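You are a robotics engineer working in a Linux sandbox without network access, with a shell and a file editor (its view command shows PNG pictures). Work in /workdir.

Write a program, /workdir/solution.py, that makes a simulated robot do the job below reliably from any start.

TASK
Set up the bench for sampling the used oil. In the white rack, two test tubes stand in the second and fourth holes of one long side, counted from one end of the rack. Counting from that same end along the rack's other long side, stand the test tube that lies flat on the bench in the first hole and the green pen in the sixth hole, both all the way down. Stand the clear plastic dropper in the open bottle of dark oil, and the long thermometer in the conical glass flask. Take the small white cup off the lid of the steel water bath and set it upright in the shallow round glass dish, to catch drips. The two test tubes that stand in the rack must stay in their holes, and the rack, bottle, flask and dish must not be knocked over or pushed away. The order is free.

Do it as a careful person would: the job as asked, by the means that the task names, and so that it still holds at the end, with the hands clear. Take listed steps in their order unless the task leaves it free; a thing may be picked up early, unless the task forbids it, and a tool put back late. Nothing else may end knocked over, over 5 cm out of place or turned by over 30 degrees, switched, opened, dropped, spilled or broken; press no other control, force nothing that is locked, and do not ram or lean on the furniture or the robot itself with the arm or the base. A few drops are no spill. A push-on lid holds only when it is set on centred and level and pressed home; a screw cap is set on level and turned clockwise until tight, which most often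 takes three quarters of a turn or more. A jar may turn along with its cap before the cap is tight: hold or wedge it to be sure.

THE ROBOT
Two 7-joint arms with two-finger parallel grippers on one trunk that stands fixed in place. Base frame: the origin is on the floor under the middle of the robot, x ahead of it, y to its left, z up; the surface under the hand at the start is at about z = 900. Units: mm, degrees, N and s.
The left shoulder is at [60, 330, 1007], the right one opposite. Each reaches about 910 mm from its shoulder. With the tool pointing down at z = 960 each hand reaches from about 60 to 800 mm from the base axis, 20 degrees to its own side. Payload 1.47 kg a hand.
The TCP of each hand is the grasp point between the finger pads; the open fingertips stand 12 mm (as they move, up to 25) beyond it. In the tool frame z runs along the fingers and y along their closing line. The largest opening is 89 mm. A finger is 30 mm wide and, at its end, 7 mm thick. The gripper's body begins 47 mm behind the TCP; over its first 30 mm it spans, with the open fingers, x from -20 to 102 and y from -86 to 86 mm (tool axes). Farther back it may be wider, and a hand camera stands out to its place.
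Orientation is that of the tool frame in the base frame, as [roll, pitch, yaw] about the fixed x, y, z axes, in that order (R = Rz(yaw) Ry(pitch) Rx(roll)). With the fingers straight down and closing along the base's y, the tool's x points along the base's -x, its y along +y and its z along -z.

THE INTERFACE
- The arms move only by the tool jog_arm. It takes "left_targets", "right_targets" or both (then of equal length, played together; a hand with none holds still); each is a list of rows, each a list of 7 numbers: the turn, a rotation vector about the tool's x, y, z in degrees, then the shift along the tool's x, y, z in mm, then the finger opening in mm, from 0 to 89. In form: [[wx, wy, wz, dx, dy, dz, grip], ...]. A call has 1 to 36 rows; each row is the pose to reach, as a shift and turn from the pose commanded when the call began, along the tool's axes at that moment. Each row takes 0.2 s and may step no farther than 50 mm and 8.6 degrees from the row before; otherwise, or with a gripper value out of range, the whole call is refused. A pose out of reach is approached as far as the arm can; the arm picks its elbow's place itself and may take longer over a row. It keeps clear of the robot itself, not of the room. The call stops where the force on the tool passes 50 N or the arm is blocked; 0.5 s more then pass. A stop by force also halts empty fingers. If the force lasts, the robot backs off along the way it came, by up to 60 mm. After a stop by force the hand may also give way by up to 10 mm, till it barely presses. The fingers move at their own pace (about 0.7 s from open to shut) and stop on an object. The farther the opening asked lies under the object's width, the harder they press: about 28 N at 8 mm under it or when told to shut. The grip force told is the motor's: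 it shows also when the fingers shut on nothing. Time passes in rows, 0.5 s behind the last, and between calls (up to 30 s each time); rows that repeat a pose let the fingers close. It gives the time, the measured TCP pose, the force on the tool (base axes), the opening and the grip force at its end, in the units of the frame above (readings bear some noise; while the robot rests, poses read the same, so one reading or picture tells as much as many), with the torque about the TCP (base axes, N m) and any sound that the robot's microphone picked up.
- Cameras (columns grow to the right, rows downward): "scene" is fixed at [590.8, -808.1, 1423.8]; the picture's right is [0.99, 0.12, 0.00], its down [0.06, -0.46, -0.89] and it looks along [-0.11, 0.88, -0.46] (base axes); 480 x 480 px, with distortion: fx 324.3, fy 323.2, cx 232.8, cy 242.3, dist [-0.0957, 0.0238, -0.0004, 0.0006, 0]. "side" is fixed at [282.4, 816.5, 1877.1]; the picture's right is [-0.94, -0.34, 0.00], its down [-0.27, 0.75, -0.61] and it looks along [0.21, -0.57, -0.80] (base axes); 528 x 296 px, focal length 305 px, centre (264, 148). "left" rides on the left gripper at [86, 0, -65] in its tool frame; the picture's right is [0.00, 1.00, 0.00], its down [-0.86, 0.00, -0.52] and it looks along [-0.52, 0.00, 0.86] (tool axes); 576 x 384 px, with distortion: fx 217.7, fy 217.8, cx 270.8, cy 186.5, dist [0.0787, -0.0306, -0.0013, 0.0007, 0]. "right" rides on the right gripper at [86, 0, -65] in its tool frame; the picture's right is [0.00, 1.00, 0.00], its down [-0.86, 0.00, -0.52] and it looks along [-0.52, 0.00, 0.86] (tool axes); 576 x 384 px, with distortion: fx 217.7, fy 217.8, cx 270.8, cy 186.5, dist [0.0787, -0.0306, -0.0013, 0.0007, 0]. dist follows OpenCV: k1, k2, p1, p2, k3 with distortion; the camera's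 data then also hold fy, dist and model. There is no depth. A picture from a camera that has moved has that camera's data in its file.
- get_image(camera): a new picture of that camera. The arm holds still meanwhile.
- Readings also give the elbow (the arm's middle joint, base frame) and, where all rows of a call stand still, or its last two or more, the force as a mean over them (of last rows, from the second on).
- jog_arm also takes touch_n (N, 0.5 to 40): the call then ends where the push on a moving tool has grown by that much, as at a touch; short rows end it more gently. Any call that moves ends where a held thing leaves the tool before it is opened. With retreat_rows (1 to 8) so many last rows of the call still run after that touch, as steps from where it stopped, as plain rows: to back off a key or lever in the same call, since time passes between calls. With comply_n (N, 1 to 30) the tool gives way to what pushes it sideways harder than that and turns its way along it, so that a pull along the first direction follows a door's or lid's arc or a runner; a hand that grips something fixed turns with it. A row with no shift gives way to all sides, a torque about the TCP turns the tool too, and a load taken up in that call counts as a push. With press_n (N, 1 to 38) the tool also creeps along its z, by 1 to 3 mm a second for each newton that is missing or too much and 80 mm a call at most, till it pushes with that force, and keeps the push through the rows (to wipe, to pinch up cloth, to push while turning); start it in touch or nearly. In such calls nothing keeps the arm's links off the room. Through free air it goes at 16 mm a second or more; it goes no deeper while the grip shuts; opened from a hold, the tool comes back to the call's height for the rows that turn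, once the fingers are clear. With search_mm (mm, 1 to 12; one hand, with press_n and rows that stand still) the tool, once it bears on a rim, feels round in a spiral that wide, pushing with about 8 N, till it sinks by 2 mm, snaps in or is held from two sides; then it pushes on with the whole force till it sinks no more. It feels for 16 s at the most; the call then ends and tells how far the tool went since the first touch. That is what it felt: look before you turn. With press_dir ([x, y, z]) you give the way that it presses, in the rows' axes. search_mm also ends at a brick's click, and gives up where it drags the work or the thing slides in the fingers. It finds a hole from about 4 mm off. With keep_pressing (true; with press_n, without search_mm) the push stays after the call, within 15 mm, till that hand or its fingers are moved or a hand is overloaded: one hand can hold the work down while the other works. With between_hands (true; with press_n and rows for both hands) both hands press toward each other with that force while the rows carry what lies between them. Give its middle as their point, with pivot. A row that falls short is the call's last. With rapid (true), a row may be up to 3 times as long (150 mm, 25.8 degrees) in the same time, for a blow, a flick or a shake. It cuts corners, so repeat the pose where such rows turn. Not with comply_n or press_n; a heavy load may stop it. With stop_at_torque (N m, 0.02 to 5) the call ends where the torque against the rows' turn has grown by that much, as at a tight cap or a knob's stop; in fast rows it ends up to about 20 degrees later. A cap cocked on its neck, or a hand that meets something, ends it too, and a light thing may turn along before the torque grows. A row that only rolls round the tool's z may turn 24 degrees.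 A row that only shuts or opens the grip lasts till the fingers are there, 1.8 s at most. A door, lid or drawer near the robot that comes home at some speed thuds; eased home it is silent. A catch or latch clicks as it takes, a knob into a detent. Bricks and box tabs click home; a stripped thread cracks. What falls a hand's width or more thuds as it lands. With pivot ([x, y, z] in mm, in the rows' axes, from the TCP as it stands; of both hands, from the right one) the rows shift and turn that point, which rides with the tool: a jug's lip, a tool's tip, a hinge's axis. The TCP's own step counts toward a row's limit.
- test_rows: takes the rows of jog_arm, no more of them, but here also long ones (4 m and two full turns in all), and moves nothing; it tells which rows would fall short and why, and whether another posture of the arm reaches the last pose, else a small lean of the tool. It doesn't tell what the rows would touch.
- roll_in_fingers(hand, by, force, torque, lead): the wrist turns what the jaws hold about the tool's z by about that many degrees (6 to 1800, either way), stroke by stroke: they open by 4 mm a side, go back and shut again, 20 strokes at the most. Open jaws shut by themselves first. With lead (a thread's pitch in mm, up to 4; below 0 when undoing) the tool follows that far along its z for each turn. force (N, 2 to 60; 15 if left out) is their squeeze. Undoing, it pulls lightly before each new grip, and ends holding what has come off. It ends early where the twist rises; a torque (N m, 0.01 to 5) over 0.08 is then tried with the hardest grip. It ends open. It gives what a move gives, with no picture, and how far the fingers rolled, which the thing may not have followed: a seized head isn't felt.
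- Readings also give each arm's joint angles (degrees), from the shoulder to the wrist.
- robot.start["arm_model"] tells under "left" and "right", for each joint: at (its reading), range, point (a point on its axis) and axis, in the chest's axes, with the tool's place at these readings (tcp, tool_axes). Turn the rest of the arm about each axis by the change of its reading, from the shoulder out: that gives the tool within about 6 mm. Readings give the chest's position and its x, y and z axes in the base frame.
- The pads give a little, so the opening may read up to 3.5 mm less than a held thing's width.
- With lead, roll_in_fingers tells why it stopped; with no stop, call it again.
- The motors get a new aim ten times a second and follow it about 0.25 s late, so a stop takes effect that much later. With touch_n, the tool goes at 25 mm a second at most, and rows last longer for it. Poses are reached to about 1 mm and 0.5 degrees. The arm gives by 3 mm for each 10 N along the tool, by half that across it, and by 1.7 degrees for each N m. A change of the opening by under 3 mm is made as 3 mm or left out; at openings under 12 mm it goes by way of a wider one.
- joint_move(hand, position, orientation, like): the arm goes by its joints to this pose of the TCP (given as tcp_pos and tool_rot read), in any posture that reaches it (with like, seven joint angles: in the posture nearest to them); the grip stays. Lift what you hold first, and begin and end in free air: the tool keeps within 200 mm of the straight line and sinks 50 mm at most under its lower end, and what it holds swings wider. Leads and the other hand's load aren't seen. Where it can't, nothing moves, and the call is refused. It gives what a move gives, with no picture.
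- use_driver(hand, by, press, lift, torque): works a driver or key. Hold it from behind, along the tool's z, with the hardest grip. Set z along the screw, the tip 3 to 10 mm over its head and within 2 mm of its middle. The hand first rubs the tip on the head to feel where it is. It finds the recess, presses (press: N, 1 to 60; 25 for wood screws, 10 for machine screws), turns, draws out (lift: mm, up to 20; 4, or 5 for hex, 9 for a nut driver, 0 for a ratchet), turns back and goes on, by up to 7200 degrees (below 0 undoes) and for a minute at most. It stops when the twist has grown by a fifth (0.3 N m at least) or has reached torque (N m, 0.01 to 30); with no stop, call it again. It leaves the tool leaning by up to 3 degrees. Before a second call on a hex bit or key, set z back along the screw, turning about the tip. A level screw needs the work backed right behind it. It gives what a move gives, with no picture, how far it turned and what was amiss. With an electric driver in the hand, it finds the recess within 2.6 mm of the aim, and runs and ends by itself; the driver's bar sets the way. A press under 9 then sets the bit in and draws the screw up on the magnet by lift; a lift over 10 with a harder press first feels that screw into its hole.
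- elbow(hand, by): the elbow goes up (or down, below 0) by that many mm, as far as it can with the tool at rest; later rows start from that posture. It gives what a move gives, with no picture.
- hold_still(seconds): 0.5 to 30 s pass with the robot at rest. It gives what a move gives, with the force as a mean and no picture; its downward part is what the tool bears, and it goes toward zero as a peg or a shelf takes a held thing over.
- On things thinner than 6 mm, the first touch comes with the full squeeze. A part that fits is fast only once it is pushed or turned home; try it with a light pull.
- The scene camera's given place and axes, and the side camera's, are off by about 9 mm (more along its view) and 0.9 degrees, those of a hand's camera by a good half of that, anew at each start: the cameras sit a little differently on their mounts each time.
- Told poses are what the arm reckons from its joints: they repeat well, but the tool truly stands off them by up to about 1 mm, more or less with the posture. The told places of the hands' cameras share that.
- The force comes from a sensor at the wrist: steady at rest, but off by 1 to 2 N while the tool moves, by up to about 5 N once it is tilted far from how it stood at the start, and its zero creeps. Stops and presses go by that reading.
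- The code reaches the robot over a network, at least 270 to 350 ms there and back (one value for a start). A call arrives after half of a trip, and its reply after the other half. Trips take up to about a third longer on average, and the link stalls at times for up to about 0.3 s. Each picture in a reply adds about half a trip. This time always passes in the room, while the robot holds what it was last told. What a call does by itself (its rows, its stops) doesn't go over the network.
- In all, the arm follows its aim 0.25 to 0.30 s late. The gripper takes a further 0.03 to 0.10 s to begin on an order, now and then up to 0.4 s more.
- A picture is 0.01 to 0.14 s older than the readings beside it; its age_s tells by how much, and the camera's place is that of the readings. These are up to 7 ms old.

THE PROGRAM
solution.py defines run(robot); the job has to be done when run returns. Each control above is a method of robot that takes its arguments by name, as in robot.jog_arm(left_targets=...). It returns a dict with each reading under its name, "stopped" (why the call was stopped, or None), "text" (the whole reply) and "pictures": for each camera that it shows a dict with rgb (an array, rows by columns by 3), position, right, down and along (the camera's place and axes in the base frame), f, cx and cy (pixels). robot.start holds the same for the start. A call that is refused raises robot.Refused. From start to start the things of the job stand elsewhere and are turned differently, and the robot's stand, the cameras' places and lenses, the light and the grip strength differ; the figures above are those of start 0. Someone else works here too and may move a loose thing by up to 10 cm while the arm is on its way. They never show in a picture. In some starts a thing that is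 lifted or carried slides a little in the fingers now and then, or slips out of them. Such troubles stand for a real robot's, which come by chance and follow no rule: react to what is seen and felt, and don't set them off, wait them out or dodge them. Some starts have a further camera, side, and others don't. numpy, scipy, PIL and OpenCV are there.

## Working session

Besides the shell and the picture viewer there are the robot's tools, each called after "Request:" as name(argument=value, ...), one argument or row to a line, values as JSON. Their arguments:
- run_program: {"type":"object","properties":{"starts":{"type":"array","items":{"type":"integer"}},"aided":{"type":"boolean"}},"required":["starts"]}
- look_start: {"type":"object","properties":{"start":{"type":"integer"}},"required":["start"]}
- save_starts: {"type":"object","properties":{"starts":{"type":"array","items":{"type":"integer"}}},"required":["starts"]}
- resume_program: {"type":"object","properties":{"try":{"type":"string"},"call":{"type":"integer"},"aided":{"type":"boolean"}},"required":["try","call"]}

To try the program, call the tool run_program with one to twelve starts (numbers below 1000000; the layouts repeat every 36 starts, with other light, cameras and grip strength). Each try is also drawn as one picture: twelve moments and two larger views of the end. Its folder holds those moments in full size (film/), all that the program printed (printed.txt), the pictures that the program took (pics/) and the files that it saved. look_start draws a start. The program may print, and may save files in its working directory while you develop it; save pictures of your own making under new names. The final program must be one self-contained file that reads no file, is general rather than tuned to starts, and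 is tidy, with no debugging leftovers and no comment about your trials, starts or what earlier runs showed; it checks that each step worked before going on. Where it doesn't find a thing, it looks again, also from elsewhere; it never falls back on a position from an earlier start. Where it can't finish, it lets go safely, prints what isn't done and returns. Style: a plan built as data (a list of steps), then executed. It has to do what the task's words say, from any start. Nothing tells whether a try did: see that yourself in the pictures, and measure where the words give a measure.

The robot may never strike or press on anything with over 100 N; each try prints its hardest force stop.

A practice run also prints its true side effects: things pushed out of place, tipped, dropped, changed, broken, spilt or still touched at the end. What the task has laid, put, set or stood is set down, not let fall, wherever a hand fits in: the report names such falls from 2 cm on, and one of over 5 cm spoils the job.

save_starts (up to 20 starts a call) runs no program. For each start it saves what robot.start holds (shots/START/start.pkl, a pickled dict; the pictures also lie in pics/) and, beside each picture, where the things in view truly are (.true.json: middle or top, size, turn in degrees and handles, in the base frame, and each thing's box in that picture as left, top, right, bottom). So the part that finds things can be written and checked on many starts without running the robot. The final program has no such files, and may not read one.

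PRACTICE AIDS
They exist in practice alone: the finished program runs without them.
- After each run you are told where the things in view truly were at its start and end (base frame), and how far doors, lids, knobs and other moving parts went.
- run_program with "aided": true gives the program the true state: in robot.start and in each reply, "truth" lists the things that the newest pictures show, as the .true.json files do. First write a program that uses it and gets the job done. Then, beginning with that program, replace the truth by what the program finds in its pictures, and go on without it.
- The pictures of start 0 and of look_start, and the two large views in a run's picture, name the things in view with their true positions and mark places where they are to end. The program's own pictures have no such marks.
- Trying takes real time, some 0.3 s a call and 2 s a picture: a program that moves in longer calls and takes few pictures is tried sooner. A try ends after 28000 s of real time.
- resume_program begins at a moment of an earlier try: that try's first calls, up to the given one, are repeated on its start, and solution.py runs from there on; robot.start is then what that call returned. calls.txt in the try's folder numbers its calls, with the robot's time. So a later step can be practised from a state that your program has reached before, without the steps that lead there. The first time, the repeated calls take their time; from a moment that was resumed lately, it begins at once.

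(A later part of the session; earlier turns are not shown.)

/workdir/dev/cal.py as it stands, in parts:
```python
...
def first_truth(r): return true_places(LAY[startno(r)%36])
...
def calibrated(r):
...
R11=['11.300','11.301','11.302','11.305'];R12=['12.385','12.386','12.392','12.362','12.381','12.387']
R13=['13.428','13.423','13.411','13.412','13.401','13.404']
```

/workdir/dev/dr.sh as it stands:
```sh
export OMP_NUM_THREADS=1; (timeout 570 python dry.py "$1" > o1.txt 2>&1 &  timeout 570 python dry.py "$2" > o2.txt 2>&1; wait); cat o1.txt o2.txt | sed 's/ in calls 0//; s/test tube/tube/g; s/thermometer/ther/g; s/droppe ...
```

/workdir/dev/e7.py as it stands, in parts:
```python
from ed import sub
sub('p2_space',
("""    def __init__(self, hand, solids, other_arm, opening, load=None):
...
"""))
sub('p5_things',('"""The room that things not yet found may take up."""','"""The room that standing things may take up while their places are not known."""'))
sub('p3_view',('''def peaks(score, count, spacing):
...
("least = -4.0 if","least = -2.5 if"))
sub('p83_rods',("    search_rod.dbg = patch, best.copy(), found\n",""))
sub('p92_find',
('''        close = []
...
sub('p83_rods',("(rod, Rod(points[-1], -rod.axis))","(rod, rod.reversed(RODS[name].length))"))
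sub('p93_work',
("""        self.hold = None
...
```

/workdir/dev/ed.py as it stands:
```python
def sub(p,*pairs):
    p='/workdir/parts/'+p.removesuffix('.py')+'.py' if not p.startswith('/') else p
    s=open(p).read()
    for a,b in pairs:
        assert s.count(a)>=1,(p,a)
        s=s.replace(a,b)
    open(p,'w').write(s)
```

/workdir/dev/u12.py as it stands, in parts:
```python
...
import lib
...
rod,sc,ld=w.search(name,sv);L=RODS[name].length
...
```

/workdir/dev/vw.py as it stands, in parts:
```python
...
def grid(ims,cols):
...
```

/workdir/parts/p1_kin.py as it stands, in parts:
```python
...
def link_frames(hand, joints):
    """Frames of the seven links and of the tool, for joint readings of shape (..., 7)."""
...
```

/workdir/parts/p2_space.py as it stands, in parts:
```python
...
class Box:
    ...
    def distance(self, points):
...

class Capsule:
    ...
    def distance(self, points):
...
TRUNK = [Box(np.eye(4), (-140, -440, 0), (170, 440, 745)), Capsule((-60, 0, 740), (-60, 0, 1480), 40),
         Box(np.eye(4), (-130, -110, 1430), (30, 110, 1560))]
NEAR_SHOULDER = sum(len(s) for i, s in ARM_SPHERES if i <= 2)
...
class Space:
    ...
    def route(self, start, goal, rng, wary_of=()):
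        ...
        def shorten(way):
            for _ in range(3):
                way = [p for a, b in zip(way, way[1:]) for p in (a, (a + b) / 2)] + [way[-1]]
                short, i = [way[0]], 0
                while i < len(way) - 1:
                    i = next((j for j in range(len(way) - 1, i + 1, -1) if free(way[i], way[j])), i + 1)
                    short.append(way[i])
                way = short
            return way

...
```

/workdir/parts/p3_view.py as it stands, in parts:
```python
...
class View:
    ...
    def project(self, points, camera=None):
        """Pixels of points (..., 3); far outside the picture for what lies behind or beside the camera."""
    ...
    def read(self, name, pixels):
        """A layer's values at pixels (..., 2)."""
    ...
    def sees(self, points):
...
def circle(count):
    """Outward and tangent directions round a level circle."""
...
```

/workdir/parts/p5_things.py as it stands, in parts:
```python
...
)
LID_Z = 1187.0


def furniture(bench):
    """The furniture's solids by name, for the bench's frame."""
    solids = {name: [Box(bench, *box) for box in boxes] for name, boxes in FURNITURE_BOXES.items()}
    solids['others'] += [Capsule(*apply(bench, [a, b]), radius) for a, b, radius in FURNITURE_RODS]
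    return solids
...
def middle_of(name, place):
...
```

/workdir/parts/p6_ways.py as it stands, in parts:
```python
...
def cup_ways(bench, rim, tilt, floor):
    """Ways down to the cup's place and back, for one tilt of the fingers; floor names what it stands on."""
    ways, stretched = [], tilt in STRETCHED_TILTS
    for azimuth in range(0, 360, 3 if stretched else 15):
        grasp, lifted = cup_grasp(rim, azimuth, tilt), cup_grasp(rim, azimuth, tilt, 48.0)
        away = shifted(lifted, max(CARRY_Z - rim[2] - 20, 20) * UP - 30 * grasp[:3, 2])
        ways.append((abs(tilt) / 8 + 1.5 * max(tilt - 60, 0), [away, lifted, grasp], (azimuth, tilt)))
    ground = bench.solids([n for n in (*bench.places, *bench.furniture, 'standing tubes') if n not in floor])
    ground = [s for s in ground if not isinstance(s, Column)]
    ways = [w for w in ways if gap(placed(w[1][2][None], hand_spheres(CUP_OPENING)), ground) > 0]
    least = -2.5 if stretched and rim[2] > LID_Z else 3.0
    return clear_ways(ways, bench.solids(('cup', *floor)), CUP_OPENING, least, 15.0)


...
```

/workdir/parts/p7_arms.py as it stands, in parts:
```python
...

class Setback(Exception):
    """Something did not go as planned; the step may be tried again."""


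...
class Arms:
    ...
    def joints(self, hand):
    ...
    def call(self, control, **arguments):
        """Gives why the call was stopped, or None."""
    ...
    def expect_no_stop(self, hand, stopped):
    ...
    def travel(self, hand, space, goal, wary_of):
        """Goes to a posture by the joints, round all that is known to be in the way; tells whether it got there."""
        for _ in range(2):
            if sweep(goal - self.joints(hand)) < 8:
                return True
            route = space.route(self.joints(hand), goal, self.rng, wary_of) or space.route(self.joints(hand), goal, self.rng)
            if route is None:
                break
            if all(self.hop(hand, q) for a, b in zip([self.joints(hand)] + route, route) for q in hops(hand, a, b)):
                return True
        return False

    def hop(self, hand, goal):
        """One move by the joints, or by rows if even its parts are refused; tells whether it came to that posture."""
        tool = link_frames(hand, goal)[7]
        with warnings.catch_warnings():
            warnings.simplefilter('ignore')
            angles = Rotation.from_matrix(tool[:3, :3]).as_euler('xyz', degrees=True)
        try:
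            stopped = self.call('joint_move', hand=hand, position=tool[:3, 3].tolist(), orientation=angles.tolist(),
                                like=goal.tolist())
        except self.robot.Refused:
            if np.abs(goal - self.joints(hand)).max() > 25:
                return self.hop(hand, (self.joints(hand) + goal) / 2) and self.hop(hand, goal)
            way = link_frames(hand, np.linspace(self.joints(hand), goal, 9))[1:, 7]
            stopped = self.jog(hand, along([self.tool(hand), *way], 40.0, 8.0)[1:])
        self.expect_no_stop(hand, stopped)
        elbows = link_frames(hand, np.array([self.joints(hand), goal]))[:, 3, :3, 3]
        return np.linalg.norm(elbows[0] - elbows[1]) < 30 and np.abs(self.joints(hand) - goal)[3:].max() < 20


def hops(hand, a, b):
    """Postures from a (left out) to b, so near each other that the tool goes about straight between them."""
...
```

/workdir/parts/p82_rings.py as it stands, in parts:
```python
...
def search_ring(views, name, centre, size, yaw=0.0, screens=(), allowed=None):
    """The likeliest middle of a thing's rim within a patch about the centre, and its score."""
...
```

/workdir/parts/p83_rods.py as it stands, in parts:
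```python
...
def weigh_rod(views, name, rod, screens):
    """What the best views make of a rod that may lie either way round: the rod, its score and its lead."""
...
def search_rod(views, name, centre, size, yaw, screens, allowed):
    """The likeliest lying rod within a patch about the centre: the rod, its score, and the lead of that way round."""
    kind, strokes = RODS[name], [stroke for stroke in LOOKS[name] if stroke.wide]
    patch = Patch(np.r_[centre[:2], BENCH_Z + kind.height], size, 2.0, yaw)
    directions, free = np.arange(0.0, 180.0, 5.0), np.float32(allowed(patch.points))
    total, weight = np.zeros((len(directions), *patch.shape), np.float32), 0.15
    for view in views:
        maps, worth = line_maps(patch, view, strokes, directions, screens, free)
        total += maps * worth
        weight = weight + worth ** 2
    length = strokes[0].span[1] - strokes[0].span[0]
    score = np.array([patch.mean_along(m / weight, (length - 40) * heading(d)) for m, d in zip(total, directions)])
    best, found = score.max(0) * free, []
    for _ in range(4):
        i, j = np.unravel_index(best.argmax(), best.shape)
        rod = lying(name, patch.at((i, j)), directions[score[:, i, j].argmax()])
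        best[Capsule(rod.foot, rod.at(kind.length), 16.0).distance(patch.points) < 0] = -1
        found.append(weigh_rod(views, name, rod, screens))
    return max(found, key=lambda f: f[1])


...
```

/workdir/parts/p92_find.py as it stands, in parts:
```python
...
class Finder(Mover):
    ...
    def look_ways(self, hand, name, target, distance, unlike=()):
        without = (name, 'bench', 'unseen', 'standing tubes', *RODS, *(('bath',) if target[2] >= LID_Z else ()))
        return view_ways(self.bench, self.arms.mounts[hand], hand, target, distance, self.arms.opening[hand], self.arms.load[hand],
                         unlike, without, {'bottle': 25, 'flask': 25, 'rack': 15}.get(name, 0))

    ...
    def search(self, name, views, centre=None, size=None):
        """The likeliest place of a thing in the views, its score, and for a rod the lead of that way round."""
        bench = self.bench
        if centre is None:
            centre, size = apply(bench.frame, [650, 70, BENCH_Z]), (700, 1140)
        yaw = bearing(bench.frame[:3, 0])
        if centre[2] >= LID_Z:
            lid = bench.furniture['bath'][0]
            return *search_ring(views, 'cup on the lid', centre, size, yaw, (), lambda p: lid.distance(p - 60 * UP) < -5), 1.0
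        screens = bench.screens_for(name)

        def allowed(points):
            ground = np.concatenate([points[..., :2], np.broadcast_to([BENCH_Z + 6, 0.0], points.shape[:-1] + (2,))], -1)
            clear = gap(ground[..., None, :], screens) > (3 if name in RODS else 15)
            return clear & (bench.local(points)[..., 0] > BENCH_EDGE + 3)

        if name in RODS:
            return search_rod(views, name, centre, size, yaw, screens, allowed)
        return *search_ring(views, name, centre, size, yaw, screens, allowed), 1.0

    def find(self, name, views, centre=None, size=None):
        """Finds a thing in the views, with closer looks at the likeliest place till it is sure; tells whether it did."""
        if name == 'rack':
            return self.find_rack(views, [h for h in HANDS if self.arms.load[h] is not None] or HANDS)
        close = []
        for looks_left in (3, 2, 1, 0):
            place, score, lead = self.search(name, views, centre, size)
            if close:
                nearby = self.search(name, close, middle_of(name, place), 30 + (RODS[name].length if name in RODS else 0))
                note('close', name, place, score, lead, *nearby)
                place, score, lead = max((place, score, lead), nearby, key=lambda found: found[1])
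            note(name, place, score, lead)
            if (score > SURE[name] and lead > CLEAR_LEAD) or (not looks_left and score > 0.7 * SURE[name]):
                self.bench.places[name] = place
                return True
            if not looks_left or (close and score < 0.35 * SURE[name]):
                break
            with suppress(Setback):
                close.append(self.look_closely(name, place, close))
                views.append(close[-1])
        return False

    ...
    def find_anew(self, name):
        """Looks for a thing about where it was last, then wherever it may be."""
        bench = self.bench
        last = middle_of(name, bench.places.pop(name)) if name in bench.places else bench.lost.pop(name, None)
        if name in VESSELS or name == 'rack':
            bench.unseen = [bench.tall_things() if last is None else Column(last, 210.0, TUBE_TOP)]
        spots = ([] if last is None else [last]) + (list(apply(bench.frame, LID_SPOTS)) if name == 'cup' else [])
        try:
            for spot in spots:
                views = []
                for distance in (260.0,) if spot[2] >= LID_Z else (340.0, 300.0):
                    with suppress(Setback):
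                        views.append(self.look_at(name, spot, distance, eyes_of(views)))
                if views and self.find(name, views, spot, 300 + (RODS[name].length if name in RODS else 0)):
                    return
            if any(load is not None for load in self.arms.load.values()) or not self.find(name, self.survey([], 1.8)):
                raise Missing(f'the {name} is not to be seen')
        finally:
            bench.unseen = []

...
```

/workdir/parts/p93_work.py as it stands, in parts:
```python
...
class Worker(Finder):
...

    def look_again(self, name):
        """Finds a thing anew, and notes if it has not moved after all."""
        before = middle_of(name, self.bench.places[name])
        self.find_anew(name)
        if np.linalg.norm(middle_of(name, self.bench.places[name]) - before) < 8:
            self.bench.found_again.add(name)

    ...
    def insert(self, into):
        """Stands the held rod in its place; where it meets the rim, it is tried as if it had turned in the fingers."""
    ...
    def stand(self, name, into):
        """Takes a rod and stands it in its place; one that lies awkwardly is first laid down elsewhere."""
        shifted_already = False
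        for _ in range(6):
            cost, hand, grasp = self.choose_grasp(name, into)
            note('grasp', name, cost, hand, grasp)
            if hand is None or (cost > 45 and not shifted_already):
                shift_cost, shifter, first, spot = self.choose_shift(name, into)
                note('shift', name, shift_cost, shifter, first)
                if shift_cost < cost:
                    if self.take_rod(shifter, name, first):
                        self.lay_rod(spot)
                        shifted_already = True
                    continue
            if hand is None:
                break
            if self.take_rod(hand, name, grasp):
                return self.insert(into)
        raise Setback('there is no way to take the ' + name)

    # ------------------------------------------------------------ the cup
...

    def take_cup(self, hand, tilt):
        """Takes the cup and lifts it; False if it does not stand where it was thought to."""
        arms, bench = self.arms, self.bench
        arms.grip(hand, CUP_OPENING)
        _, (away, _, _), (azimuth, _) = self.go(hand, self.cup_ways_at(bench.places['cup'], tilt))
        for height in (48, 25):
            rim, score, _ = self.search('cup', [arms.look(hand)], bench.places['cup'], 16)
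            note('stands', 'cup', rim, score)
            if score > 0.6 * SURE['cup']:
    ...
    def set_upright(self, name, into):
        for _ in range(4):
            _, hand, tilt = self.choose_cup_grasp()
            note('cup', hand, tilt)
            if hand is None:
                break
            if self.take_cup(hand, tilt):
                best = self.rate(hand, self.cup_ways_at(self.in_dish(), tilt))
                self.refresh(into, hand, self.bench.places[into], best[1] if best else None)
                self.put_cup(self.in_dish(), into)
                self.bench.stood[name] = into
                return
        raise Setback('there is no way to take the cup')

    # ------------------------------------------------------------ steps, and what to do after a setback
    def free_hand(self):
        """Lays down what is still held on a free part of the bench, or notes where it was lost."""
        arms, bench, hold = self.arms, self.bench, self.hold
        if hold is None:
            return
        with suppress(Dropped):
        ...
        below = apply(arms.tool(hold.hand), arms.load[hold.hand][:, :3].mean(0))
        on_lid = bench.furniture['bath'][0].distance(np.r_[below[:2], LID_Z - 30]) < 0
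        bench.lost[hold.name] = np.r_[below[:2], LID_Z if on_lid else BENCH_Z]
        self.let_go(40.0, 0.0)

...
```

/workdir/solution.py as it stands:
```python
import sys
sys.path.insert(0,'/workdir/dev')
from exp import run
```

Request:
run_program(
  starts=[0,1],
  aided=true,
)

```text
start 0: the program ran to its end; ended at 229 s after 117 calls; force stops 0; side effects: none; picture: runs/014_start0/film.png
truly, at the start (base frame, mm): pen middle [522.0, -181.0, 905.0], turned -77.0 degrees; rk top [641.0, -69.0, 904.0], turned -87.0 degrees; dropper middle [408.0, -309.0, 907.0], turned -153.0 degrees; used engine oil bottle middle [613.0, -226.0, 966.0], turned -131.0 degrees; lab thermometer middle [463.0, -59.0, 905.0], turned -84.0 degrees; conical flask middle [877.0, -109.0, 972.0], turned 174.0 degrees; test tube middle [529.0, 165.0, 908.0], turned 103.0 degrees; rk top [633.0, 81.0, 904.0], turned -87.0 degrees; small white cup middle [570.0, 685.0, 1198.0], turned -90.0 degrees; petri dish middle [392.0, 487.0, 907.0], turned -115.0 degrees; test tube middle [664.0, 56.0, 979.0], turned 147.0 degrees; test tube middle [667.0, -4.0, 979.0], turned 147.0 degrees
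truly, at the end (base frame, mm): pen middle [522.0, -181.0, 905.0], turned -77.0 degrees; rk top [641.0, -69.0, 904.0], turned -87.0 degrees; dropper middle [408.0, -309.0, 907.0], turned -153.0 degrees; used engine oil bottle middle [613.0, -226.0, 966.0], turned -131.0 degrees; lab thermometer middle [463.0, -59.0, 905.0], turned -84.0 degrees; conical flask middle [877.0, -109.0, 972.0], turned 174.0 degrees; test tube middle [529.0, 165.0, 908.0], turned 103.0 degrees; rk top [633.0, 81.0, 904.0], turned -87.0 degrees; small white cup middle [570.0, 685.0, 1198.0], turned -90.0 degrees; petri dish middle [392.0, 487.0, 907.0], turned -115.0 degrees; test tube middle [664.0, 56.0, 979.0], turned 147.0 degrees; test tube middle [667.0, -4.0, 979.0], turned 147.0 degrees; test tube rack middle [653.0, 7.0, 937.0], turned -87.0 degrees; lid middle [800.0, -283.0, 908.0], turned -90.0 degrees; warming bath cord middle [892.0, 167.0, 1148.0]
truly, parts that move: warming bath switch turns from -10 (shut) to 10 (open) degrees: 10 at the start, 10 to 10 on the way, 10 at the end; rotameter valve turns from 0 (shut) to 270 (open) degrees: 0 at the start, 0 to 0 on the way, 0 at the end; air pump knob turns from 0 (shut) to 270 (open) degrees: 0 at the start, 0 to 0 on the way, 0 at the end; centrifuge speed knob turns from 0 (shut) to 270 (open) degrees: 0 at the start, 0 to 0 on the way, 0 at the end; warming bath temperature knob turns from 0 (shut) to 270 (open) degrees: 98 at the start, 98 to 98 on the way, 98 at the end; upper boss thumb screw turns from 0 (shut) to 180 (open) degrees: -0 at the start, -0 to -0 on the way, -0 at the end; upper boss wing screw turns from 0 (shut) to 180 (open) degrees: 0 at the start, 0 to 0 on the way, 0 at the end; centrifuge lid turns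 from 0 (shut) to 100 (open) degrees: -0 at the start, -0 to -0 on the way, -0 at the end

start 1: the program ran to its end; ended at 262 s after 146 calls; force stops 0; side effects: none; picture: runs/014_start1/film.png
truly, at the start (base frame, mm): pen middle [467.0, -12.0, 905.0], turned 102.0 degrees; rk top [809.0, -188.0, 904.0], turned -55.0 degrees; dropper middle [340.0, -327.0, 907.0], turned 107.0 degrees; used engine oil bottle middle [526.0, -333.0, 966.0], turned -122.0 degrees; lab thermometer middle [376.0, -9.0, 905.0], turned 75.0 degrees; conical flask middle [599.0, -161.0, 972.0], turned 141.0 degrees; test tube middle [634.0, 72.0, 908.0], turned 157.0 degrees; rk top [722.0, -65.0, 904.0], turned -55.0 degrees; small white cup middle [570.0, 635.0, 1198.0], turned -90.0 degrees; petri dish middle [406.0, 265.0, 907.0], turned -104.0 degrees; test tube middle [761.0, -70.0, 979.0], turned 179.0 degrees; test tube middle [796.0, -119.0, 979.0], turned 179.0 degrees; warming bath return hose middle [673.0, 330.0, 1283.0]; steel bath lid middle [565.0, 460.0, 1207.0], turned -90.0 degrees
truly, at the end (base frame, mm): pen middle [467.0, -12.0, 905.0], turned 102.0 degrees; rk top [809.0, -188.0, 904.0], turned -55.0 degrees; dropper middle [340.0, -327.0, 907.0], turned 107.0 degrees; used engine oil bottle middle [526.0, -333.0, 966.0], turned -122.0 degrees; lab thermometer middle [376.0, -9.0, 905.0], turned 75.0 degrees; conical flask middle [599.0, -161.0, 972.0], turned 141.0 degrees; test tube middle [634.0, 72.0, 908.0], turned 157.0 degrees; rk top [722.0, -65.0, 904.0], turned -55.0 degrees; small white cup middle [570.0, 635.0, 1198.0], turned -90.0 degrees; petri dish middle [406.0, 265.0, 907.0], turned -104.0 degrees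; test tube middle [761.0, -70.0, 979.0], turned 179.0 degrees; test tube middle [796.0, -119.0, 979.0], turned 179.0 degrees; test tube rack middle [779.0, -117.0, 937.0], turned -55.0 degrees; lid middle [800.0, -352.0, 908.0], turned -90.0 degrees; steel bath lid middle [565.0, 460.0, 1207.0], turned -90.0 degrees; rotameter valve middle [560.0, 703.0, 1288.0], turned to 0.0 degrees (shut 0.0, open 270.0)
truly, parts that move: rotameter valve turns from 0 (shut) to 270 (open) degrees: 0 at the start, 0 to 0 on the way, 0 at the end; centrifuge lid turns from 0 (shut) to 100 (open) degrees: -0 at the start, -0 to -0 on the way, -0 at the end; centrifuge speed knob turns from 0 (shut) to 270 (open) degrees: 0 at the start, 0 to 0 on the way, 0 at the end; centrifuge power button slides from 0 (shut) to 2 (open) mm: -0 at the start, -0 to -0 on the way, -0 at the end; warming bath socket flap turns from 0 (shut) to 115 (open) degrees: 28.3 at the start, 28.3 to 28.3 on the way, 28.3 at the end; spare socket flap turns from 0 (shut) to 115 (open) degrees: -0 at the start, -0 to -0 on the way, -0 at the end
```

```bash
cd /workdir; cat runs/014_*/exp.txt
```

```text
('11.302', 34) at 0 direct 168 again 2 | back 1 steps 0 1 1 2
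('11.305', 286) at 0 direct 114 again 114 | back 0 steps 0 2 3 3
('11.305', 278) at 1 direct 37 again 6 | back 0 steps 3 1 0 6
('13.412', 15) at 4 direct 27 again 4 | back 3 steps 3 2 4 4
('11.301', 100) at 0 direct 106 again 1 | back 1 steps 0 0 1 1
('13.411', 157) at 0 direct R again R | back 0 steps 0 0 1 1
('13.412', 22) at 0 direct 27 again 1 | back 1 steps 1 0 0 1
('11.305', 38) at 0 direct 28 again 2 | back 0 steps 1 2 1 2
('13.412', 17) at 0 direct 55 again 3 | back 0 steps 0 0 3 3
('11.305', 254) at 1 direct 1 again 1 | back 1 steps 0 0 2 2
('12.362', 214) at 2 direct 7 again 7 | back 4 steps 2 1 3 5
('13.423', 161) at 2 direct 56 again 4 | back 2 steps 5 6 2 5
('11.300', 219) at 0 direct 2 again 2 | back 5 steps 1 3 4 1
('11.301', 203) at 4 direct 13 again 13 | back 3 steps 6 9 11 13
('12.392', 337) at 1 direct R again R | back 1 steps 6 1 1 5
('13.428', 156) at 1 direct R again R | back 1 steps 1 0 4 4
('11.302', 141) at 7 direct 5 again 5 | back 9 steps 9 13 20 5
('12.385', 208) at 2 direct 13 again 13 | back 4 steps 3 6 9 12
('13.428', 139) at 0 direct 13 again 13 | back 0 steps 1 8 13 13
('12.392', 318) at 0 direct 31 again 1 | back 0 steps 2 2 2 1
('12.362', 120) at 1 direct 41 again 1 | back 1 steps 0 1 0 0
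('12.362', 141) at 3 direct 1 again 1 | back 4 steps 1 3 6 1
```

```bash
cd /workdir/dev; cp stub.txt /workdir/solution.py; cat > e8.py <<'E'
from ed import sub
s=open('/workdir/parts/p7_arms.py').read()
i=s.index("    def hop(self, hand, goal):")
s=s[:i]+'''    def hop(self, hand, goal):
        """One short move by the joints; tells whether the arm came to about that posture."""
        tool = link_frames(hand, goal)[7]
        with warnings.catch_warnings():
            warnings.simplefilter('ignore')
            angles = Rotation.from_matrix(tool[:3, :3]).as_euler('xyz', degrees=True)
        try:
            self.expect_no_stop(hand, self.call('joint_move', hand=hand, position=tool[:3, 3].tolist(),
                                                orientation=angles.tolist(), like=goal.tolist()))
        except self.robot.Refused:
            now = self.joints(hand)
            return np.abs(goal - now).max() > 12 and self.hop(hand, (now + goal) / 2) and self.hop(hand, goal)
        elbows = link_frames(hand, np.array([self.joints(hand), goal]))[:, 3, :3, 3]
        return np.linalg.norm(elbows[0] - elbows[1]) < 30 and np.abs(self.joints(hand) - goal)[3:].max() < 25


def hops(a, b):
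    """Postures from a (left out) to b, so near each other that joint_move keeps to them."""
    return np.linspace(a, b, 2 + int((np.abs(b - a) / LONGEST_HOP).max()))[1:]
'''
s=s.replace("hops(hand, a, b)","hops(a, b)").replace('''class Setback(Exception):''','''LONGEST_HOP = np.array([24, 22, 24, 22, 24, 22, 40])


class Setback(Exception):''',1).replace("for _ in range(2):\n            if sweep","for _ in range(3):\n            if sweep")
open('/workdir/parts/p7_arms.py','w').write(s)
sub('p2_space',("Box(np.eye(4), (-130, -110, 1430), (30, 110, 1560))]","Box(np.eye(4), (-130, -110, 1430), (30, 110, 1560)), Box(np.eye(4), (-600, -900, 0), (-245, 900, 1800))]"))
sub('p5_things',("""LID_Z = 1187.0

""","""LID_Z = 1187.0


def on_lid(point):
    return point[2] > LID_Z - 20

"""))
sub('p6_ways',("rim[2] > LID_Z","on_lid(rim)"))
sub('p92_find',("target[2] >= LID_Z","on_lid(target)"),("centre[2] >= LID_Z","on_lid(centre)"),("spot[2] >= LID_Z","on_lid(spot)"),
("if not looks_left or (close and score < 0.35 * SURE[name]):","if not looks_left or score < (0.35 if close else 0.2) * SURE[name]:"))
sub('p93_work',("rim[2] > LID_Z","on_lid(rim)"),
("""        on_lid = bench.furniture['bath'][0].distance(np.r_[below[:2], LID_Z - 30]) < 0
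        bench.lost[hold.name] = np.r_[below[:2], LID_Z if on_lid else BENCH_Z]
""","""        over_bath = bench.furniture['bath'][0].distance(np.r_[below[:2], LID_Z - 30]) < 0
        bench.lost[hold.name] = np.r_[below[:2], LID_Z if over_bath else BENCH_Z]
"""),
("""                return self.insert(into)
        raise Setback""","""                return self.insert(into)
        self.forget(name)
        raise Setback"""),
("""                return
        raise Setback('there is no way to take the cup')""","""                return
        self.forget(name)
        raise Setback('there is no way to take the cup')"""),
("""    def look_again(self, name):""","""    def forget(self, name):
        \"\"\"Has a thing looked for again before the next try.\"\"\"
        self.bench.lost[name] = middle_of(name, self.bench.places.pop(name))

    def look_again(self, name):"""))
sub('p83_rods',("""        found.append(weigh_rod(views, name, rod, screens))
""","""        rod, value, lead = weigh_rod(views, name, rod, screens)
        room_for_it = min(allowed(rod.at(np.linspace(0, kind.length, 12))).mean() / 0.7, 1.0)
        found.append((rod, value * room_for_it, lead))
"""))
E
python e8.py; grep -n "LID_Z" /workdir/parts/*.py | cut -c1-170; python u12.py 13.423 'test tube' 19;  M=qc G='cup [lrN]|follow|SETB' bash dr.sh "range(0,36,2)" "range(1,36,2)" | sed 's/real [0-9]*//' | tr '\n' ' '
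```

```text
/workdir/parts/p5_things.py:25:LID_Z = 1187.0
/workdir/parts/p5_things.py:29:    return point[2] > LID_Z - 20
/workdir/parts/p92_find.py:7:LID_SPOTS = ((565, 620, LID_Z), (565, 400, LID_Z))
/workdir/parts/p93_work.py:319:        over_bath = bench.furniture['bath'][0].distance(np.r_[below[:2], LID_Z - 30]) < 0
/workdir/parts/p93_work.py:320:        bench.lost[hold.name] = np.r_[below[:2], LID_Z if over_bath else BENCH_Z]
[656. 211. 908.] [801. 172. 908.] 0.38 0.07
[596. 620. 908.] [446. 623. 908.] 0.28 0.09
[803. 171. 908.] [659. 212. 908.] 0.19 0.04
[341. 390. 908.] [490. 381. 908.] 0.20 0.05
true [657. 211. 908.] [801. 167. 908.] (0.3637874032577387, 0.0606983847850574)
  0||[cup left 45] ['v9', 't66']|  2||[cup left 45] ['v9', 't58']|  4||[cup left -30] ['v9', 't76']|  6||[cup left 45] ['v9', 't58']|  8||[cup left 45] ['v9', 't59']|  10||[cup left 45] ['v9', 't59']|  12||[cup left 45] ['v9', 't63']|  14||[cup left 45] ['v9', 't51']|  16||[cup left 45] ['v9', 't55']|  18||[cup left 45] ['v9', 't61']|  20||[cup left 45] ['v9', 't62']|  22||[cup left 45] ['v9', 't65']|  24||[cup left -30] ['v9', 't81']|  26||[cup right 62] ['v9', 't67']|  28||[cup left -30] ['v9', 't81']|  30||[cup left 45] ['v9', 't54']|  32||[cup right 67] ['v9', 't60']|  34||[cup left 45] ['v9', 't63']|  1||[cup left -30] ['v9', 't83']|  3||[cup left -30] ['v9', 't82']|  5||[cup left -30] ['v9', 't78']|  7||[cup left 45] ['v9', 't55']|  9||[cup left -30] ['v9', 't73']|  13||[cup left 45] ['v9', 't64']|  15||[cup left -30] ['v9', 't76']|  17||[cup left 45] ['v9', 't59']|  19||[cup left 45] ['v9', 't53']|  21||[cup left -30] ['v9', 't62']|  23||[cup left 45] ['v9', 't58']|  25||[cup left -30] ['v9', 't69']|  27||[cup left -30] ['v9', 't80']|  29||[cup left 45] ['v9', 't57']|  31||[cup left 45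] ['v9', 't58']|  33||[cup left 45] ['v9', 't57']|  35||[cup left -30] ['v9', 't76']|
```

```bash
cd /workdir/dev; cat > c6.py <<'E'
from cal import *
ims=[]
for r in R11+R12+R13:
    vs,M=calibrated(r);c=first_truth(r)['cup'];k=0
    for i,v in enumerate(vs):
        if 'take_cup' in v.tag and 'look_at' not in v.tag and k<2:
            k+=1;p,s=search_ring([v],'cup on the lid',c,20)
            if s>.3 and len(ims)>3 or r=='12.392': continue
            q=v.project(c[None])[0].astype(int);x0,y0=np.clip(q-45,0,[576-90,384-90])
            im=cv2.resize(np.ascontiguousarray(v.rgb[y0:y0+90,x0:x0+90,::-1]),None,fx=3,fy=3,interpolation=cv2.INTER_CUBIC)
            for u in (v.project(p+13.5*circle(8)[0])+.5-[x0,y0])*3: cv2.circle(im,(int(u[0]),int(u[1])),1,(0,0,255),-1)
            cv2.putText(im,'%s %d %.2f sees%.1f'%(r,i,s,v.sees(c+15*circle(12)[0]).mean()),(3,14),0,.45,(255,0,0));ims.append(im)
cv2.imwrite('a.png',grid(ims[:15],5))
E
python c6.py
```

```text
(no output)
```

View /workdir/dev/a.png

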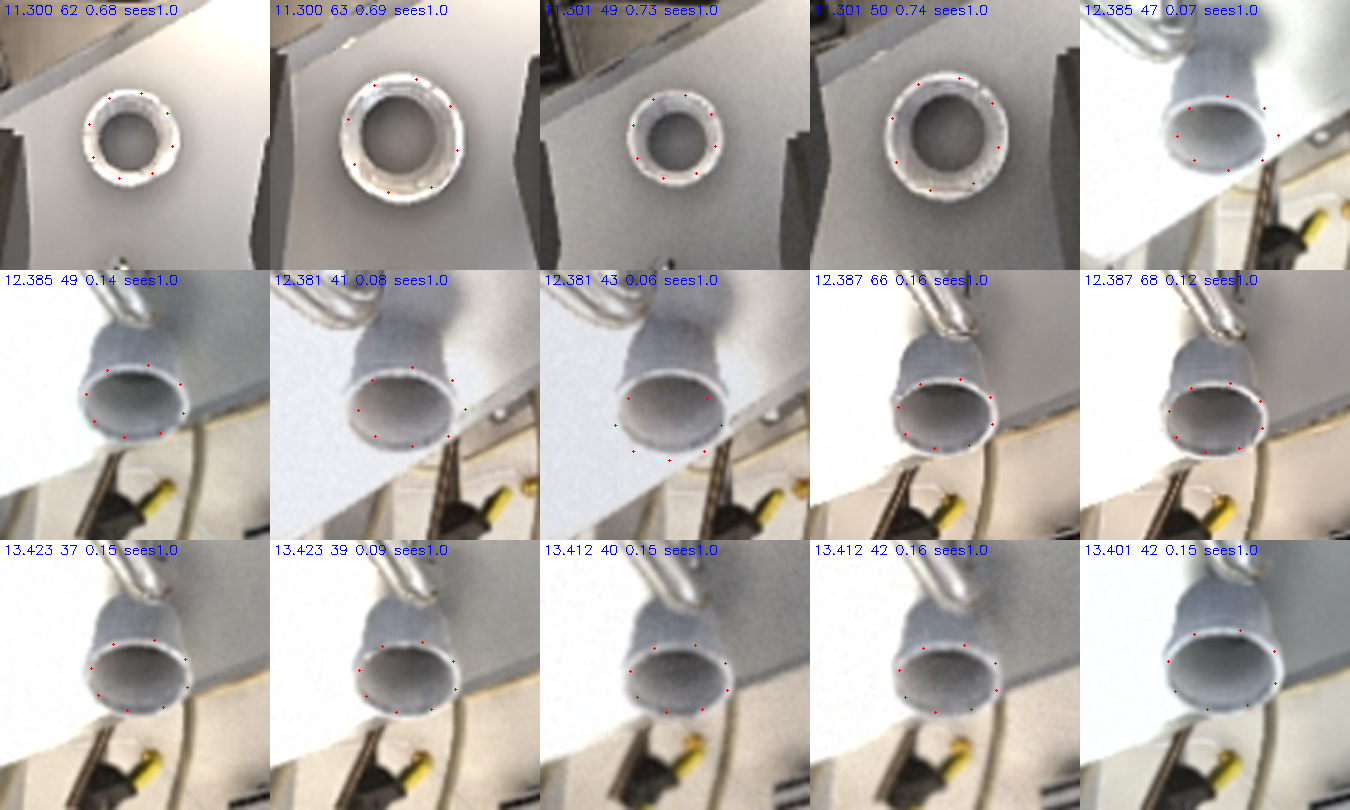

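```bash
cd /workdir; ls; ls parts dev runs | head -120; wc -l parts/*; cat solution.py
```

```text
dev
parts
pics
runs
shots
solution.py
start0
dev:
__pycache__
a.png
aid.py
b.png
b1.png
b2.png
bak
c.png
c1.py
c2.py
c3.py
c4.py
c5.py
c6.py
cal.py
cl.py
col.py
d1.py
d2.py
dr.sh
dry.py
dv.py
e1.py
e2.py
e3.py
e4.py
e5.py
e6.py
e7.py
e8.py
ed.py
ex.py
exp.py
fixlog.py
h1.py
hv.py
k0.py
layouts.pkl
lg.py
lib.py
m0.pkl
m1.py
m2.py
m3.pkl
m3.py
mont.py
mv.py
nt.sh
o1.txt
o2.txt
o9.py
old_work.txt
r0.py
r1.py
r2.py
r3.py
r4.py
r4h.py
r5.py
r6.py
r7.py
ring.npy
s1.py
s2.py
s3.py
s4.py
s5.py
s6.py
s7.py
s8.py
sh.py
stub.txt
sv.py
t1.py
t10.py
t11.py
t12.py
t13.py
t14.py
t15.py
t16.py
t17.py
t18.py
t2.py
t3.py
t4.py
t5.py
t6.py
t7.py
t8.py
t9.py
tab.py
tab2.py
truthy.py
u1.py
u10.py
u11.py
u12.py
u2.py
u3.py
u4.py
u5.py
u6.py
u7.py
u8.py
u9.py
vw.py

parts:
p0_head.py
p1_kin.py
p2_space.py
p3_view.py
p4_calib.py
p5_things.py
p6_ways.py
p7_arms.py
p81_bench.py
p82_rings.py
    13 parts/p0_head.py
   148 parts/p1_kin.py
   255 parts/p2_space.py
   236 parts/p3_view.py
   123 parts/p4_calib.py
   175 parts/p5_things.py
   236 parts/p6_ways.py
   125 parts/p7_arms.py
    71 parts/p81_bench.py
    72 parts/p82_rings.py
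   188 parts/p83_rods.py
    50 parts/p91_move.py
   246 parts/p92_find.py
   386 parts/p93_work.py
  2324 total
import sys
sys.path.insert(0,'/workdir/dev')
from aid import run
```

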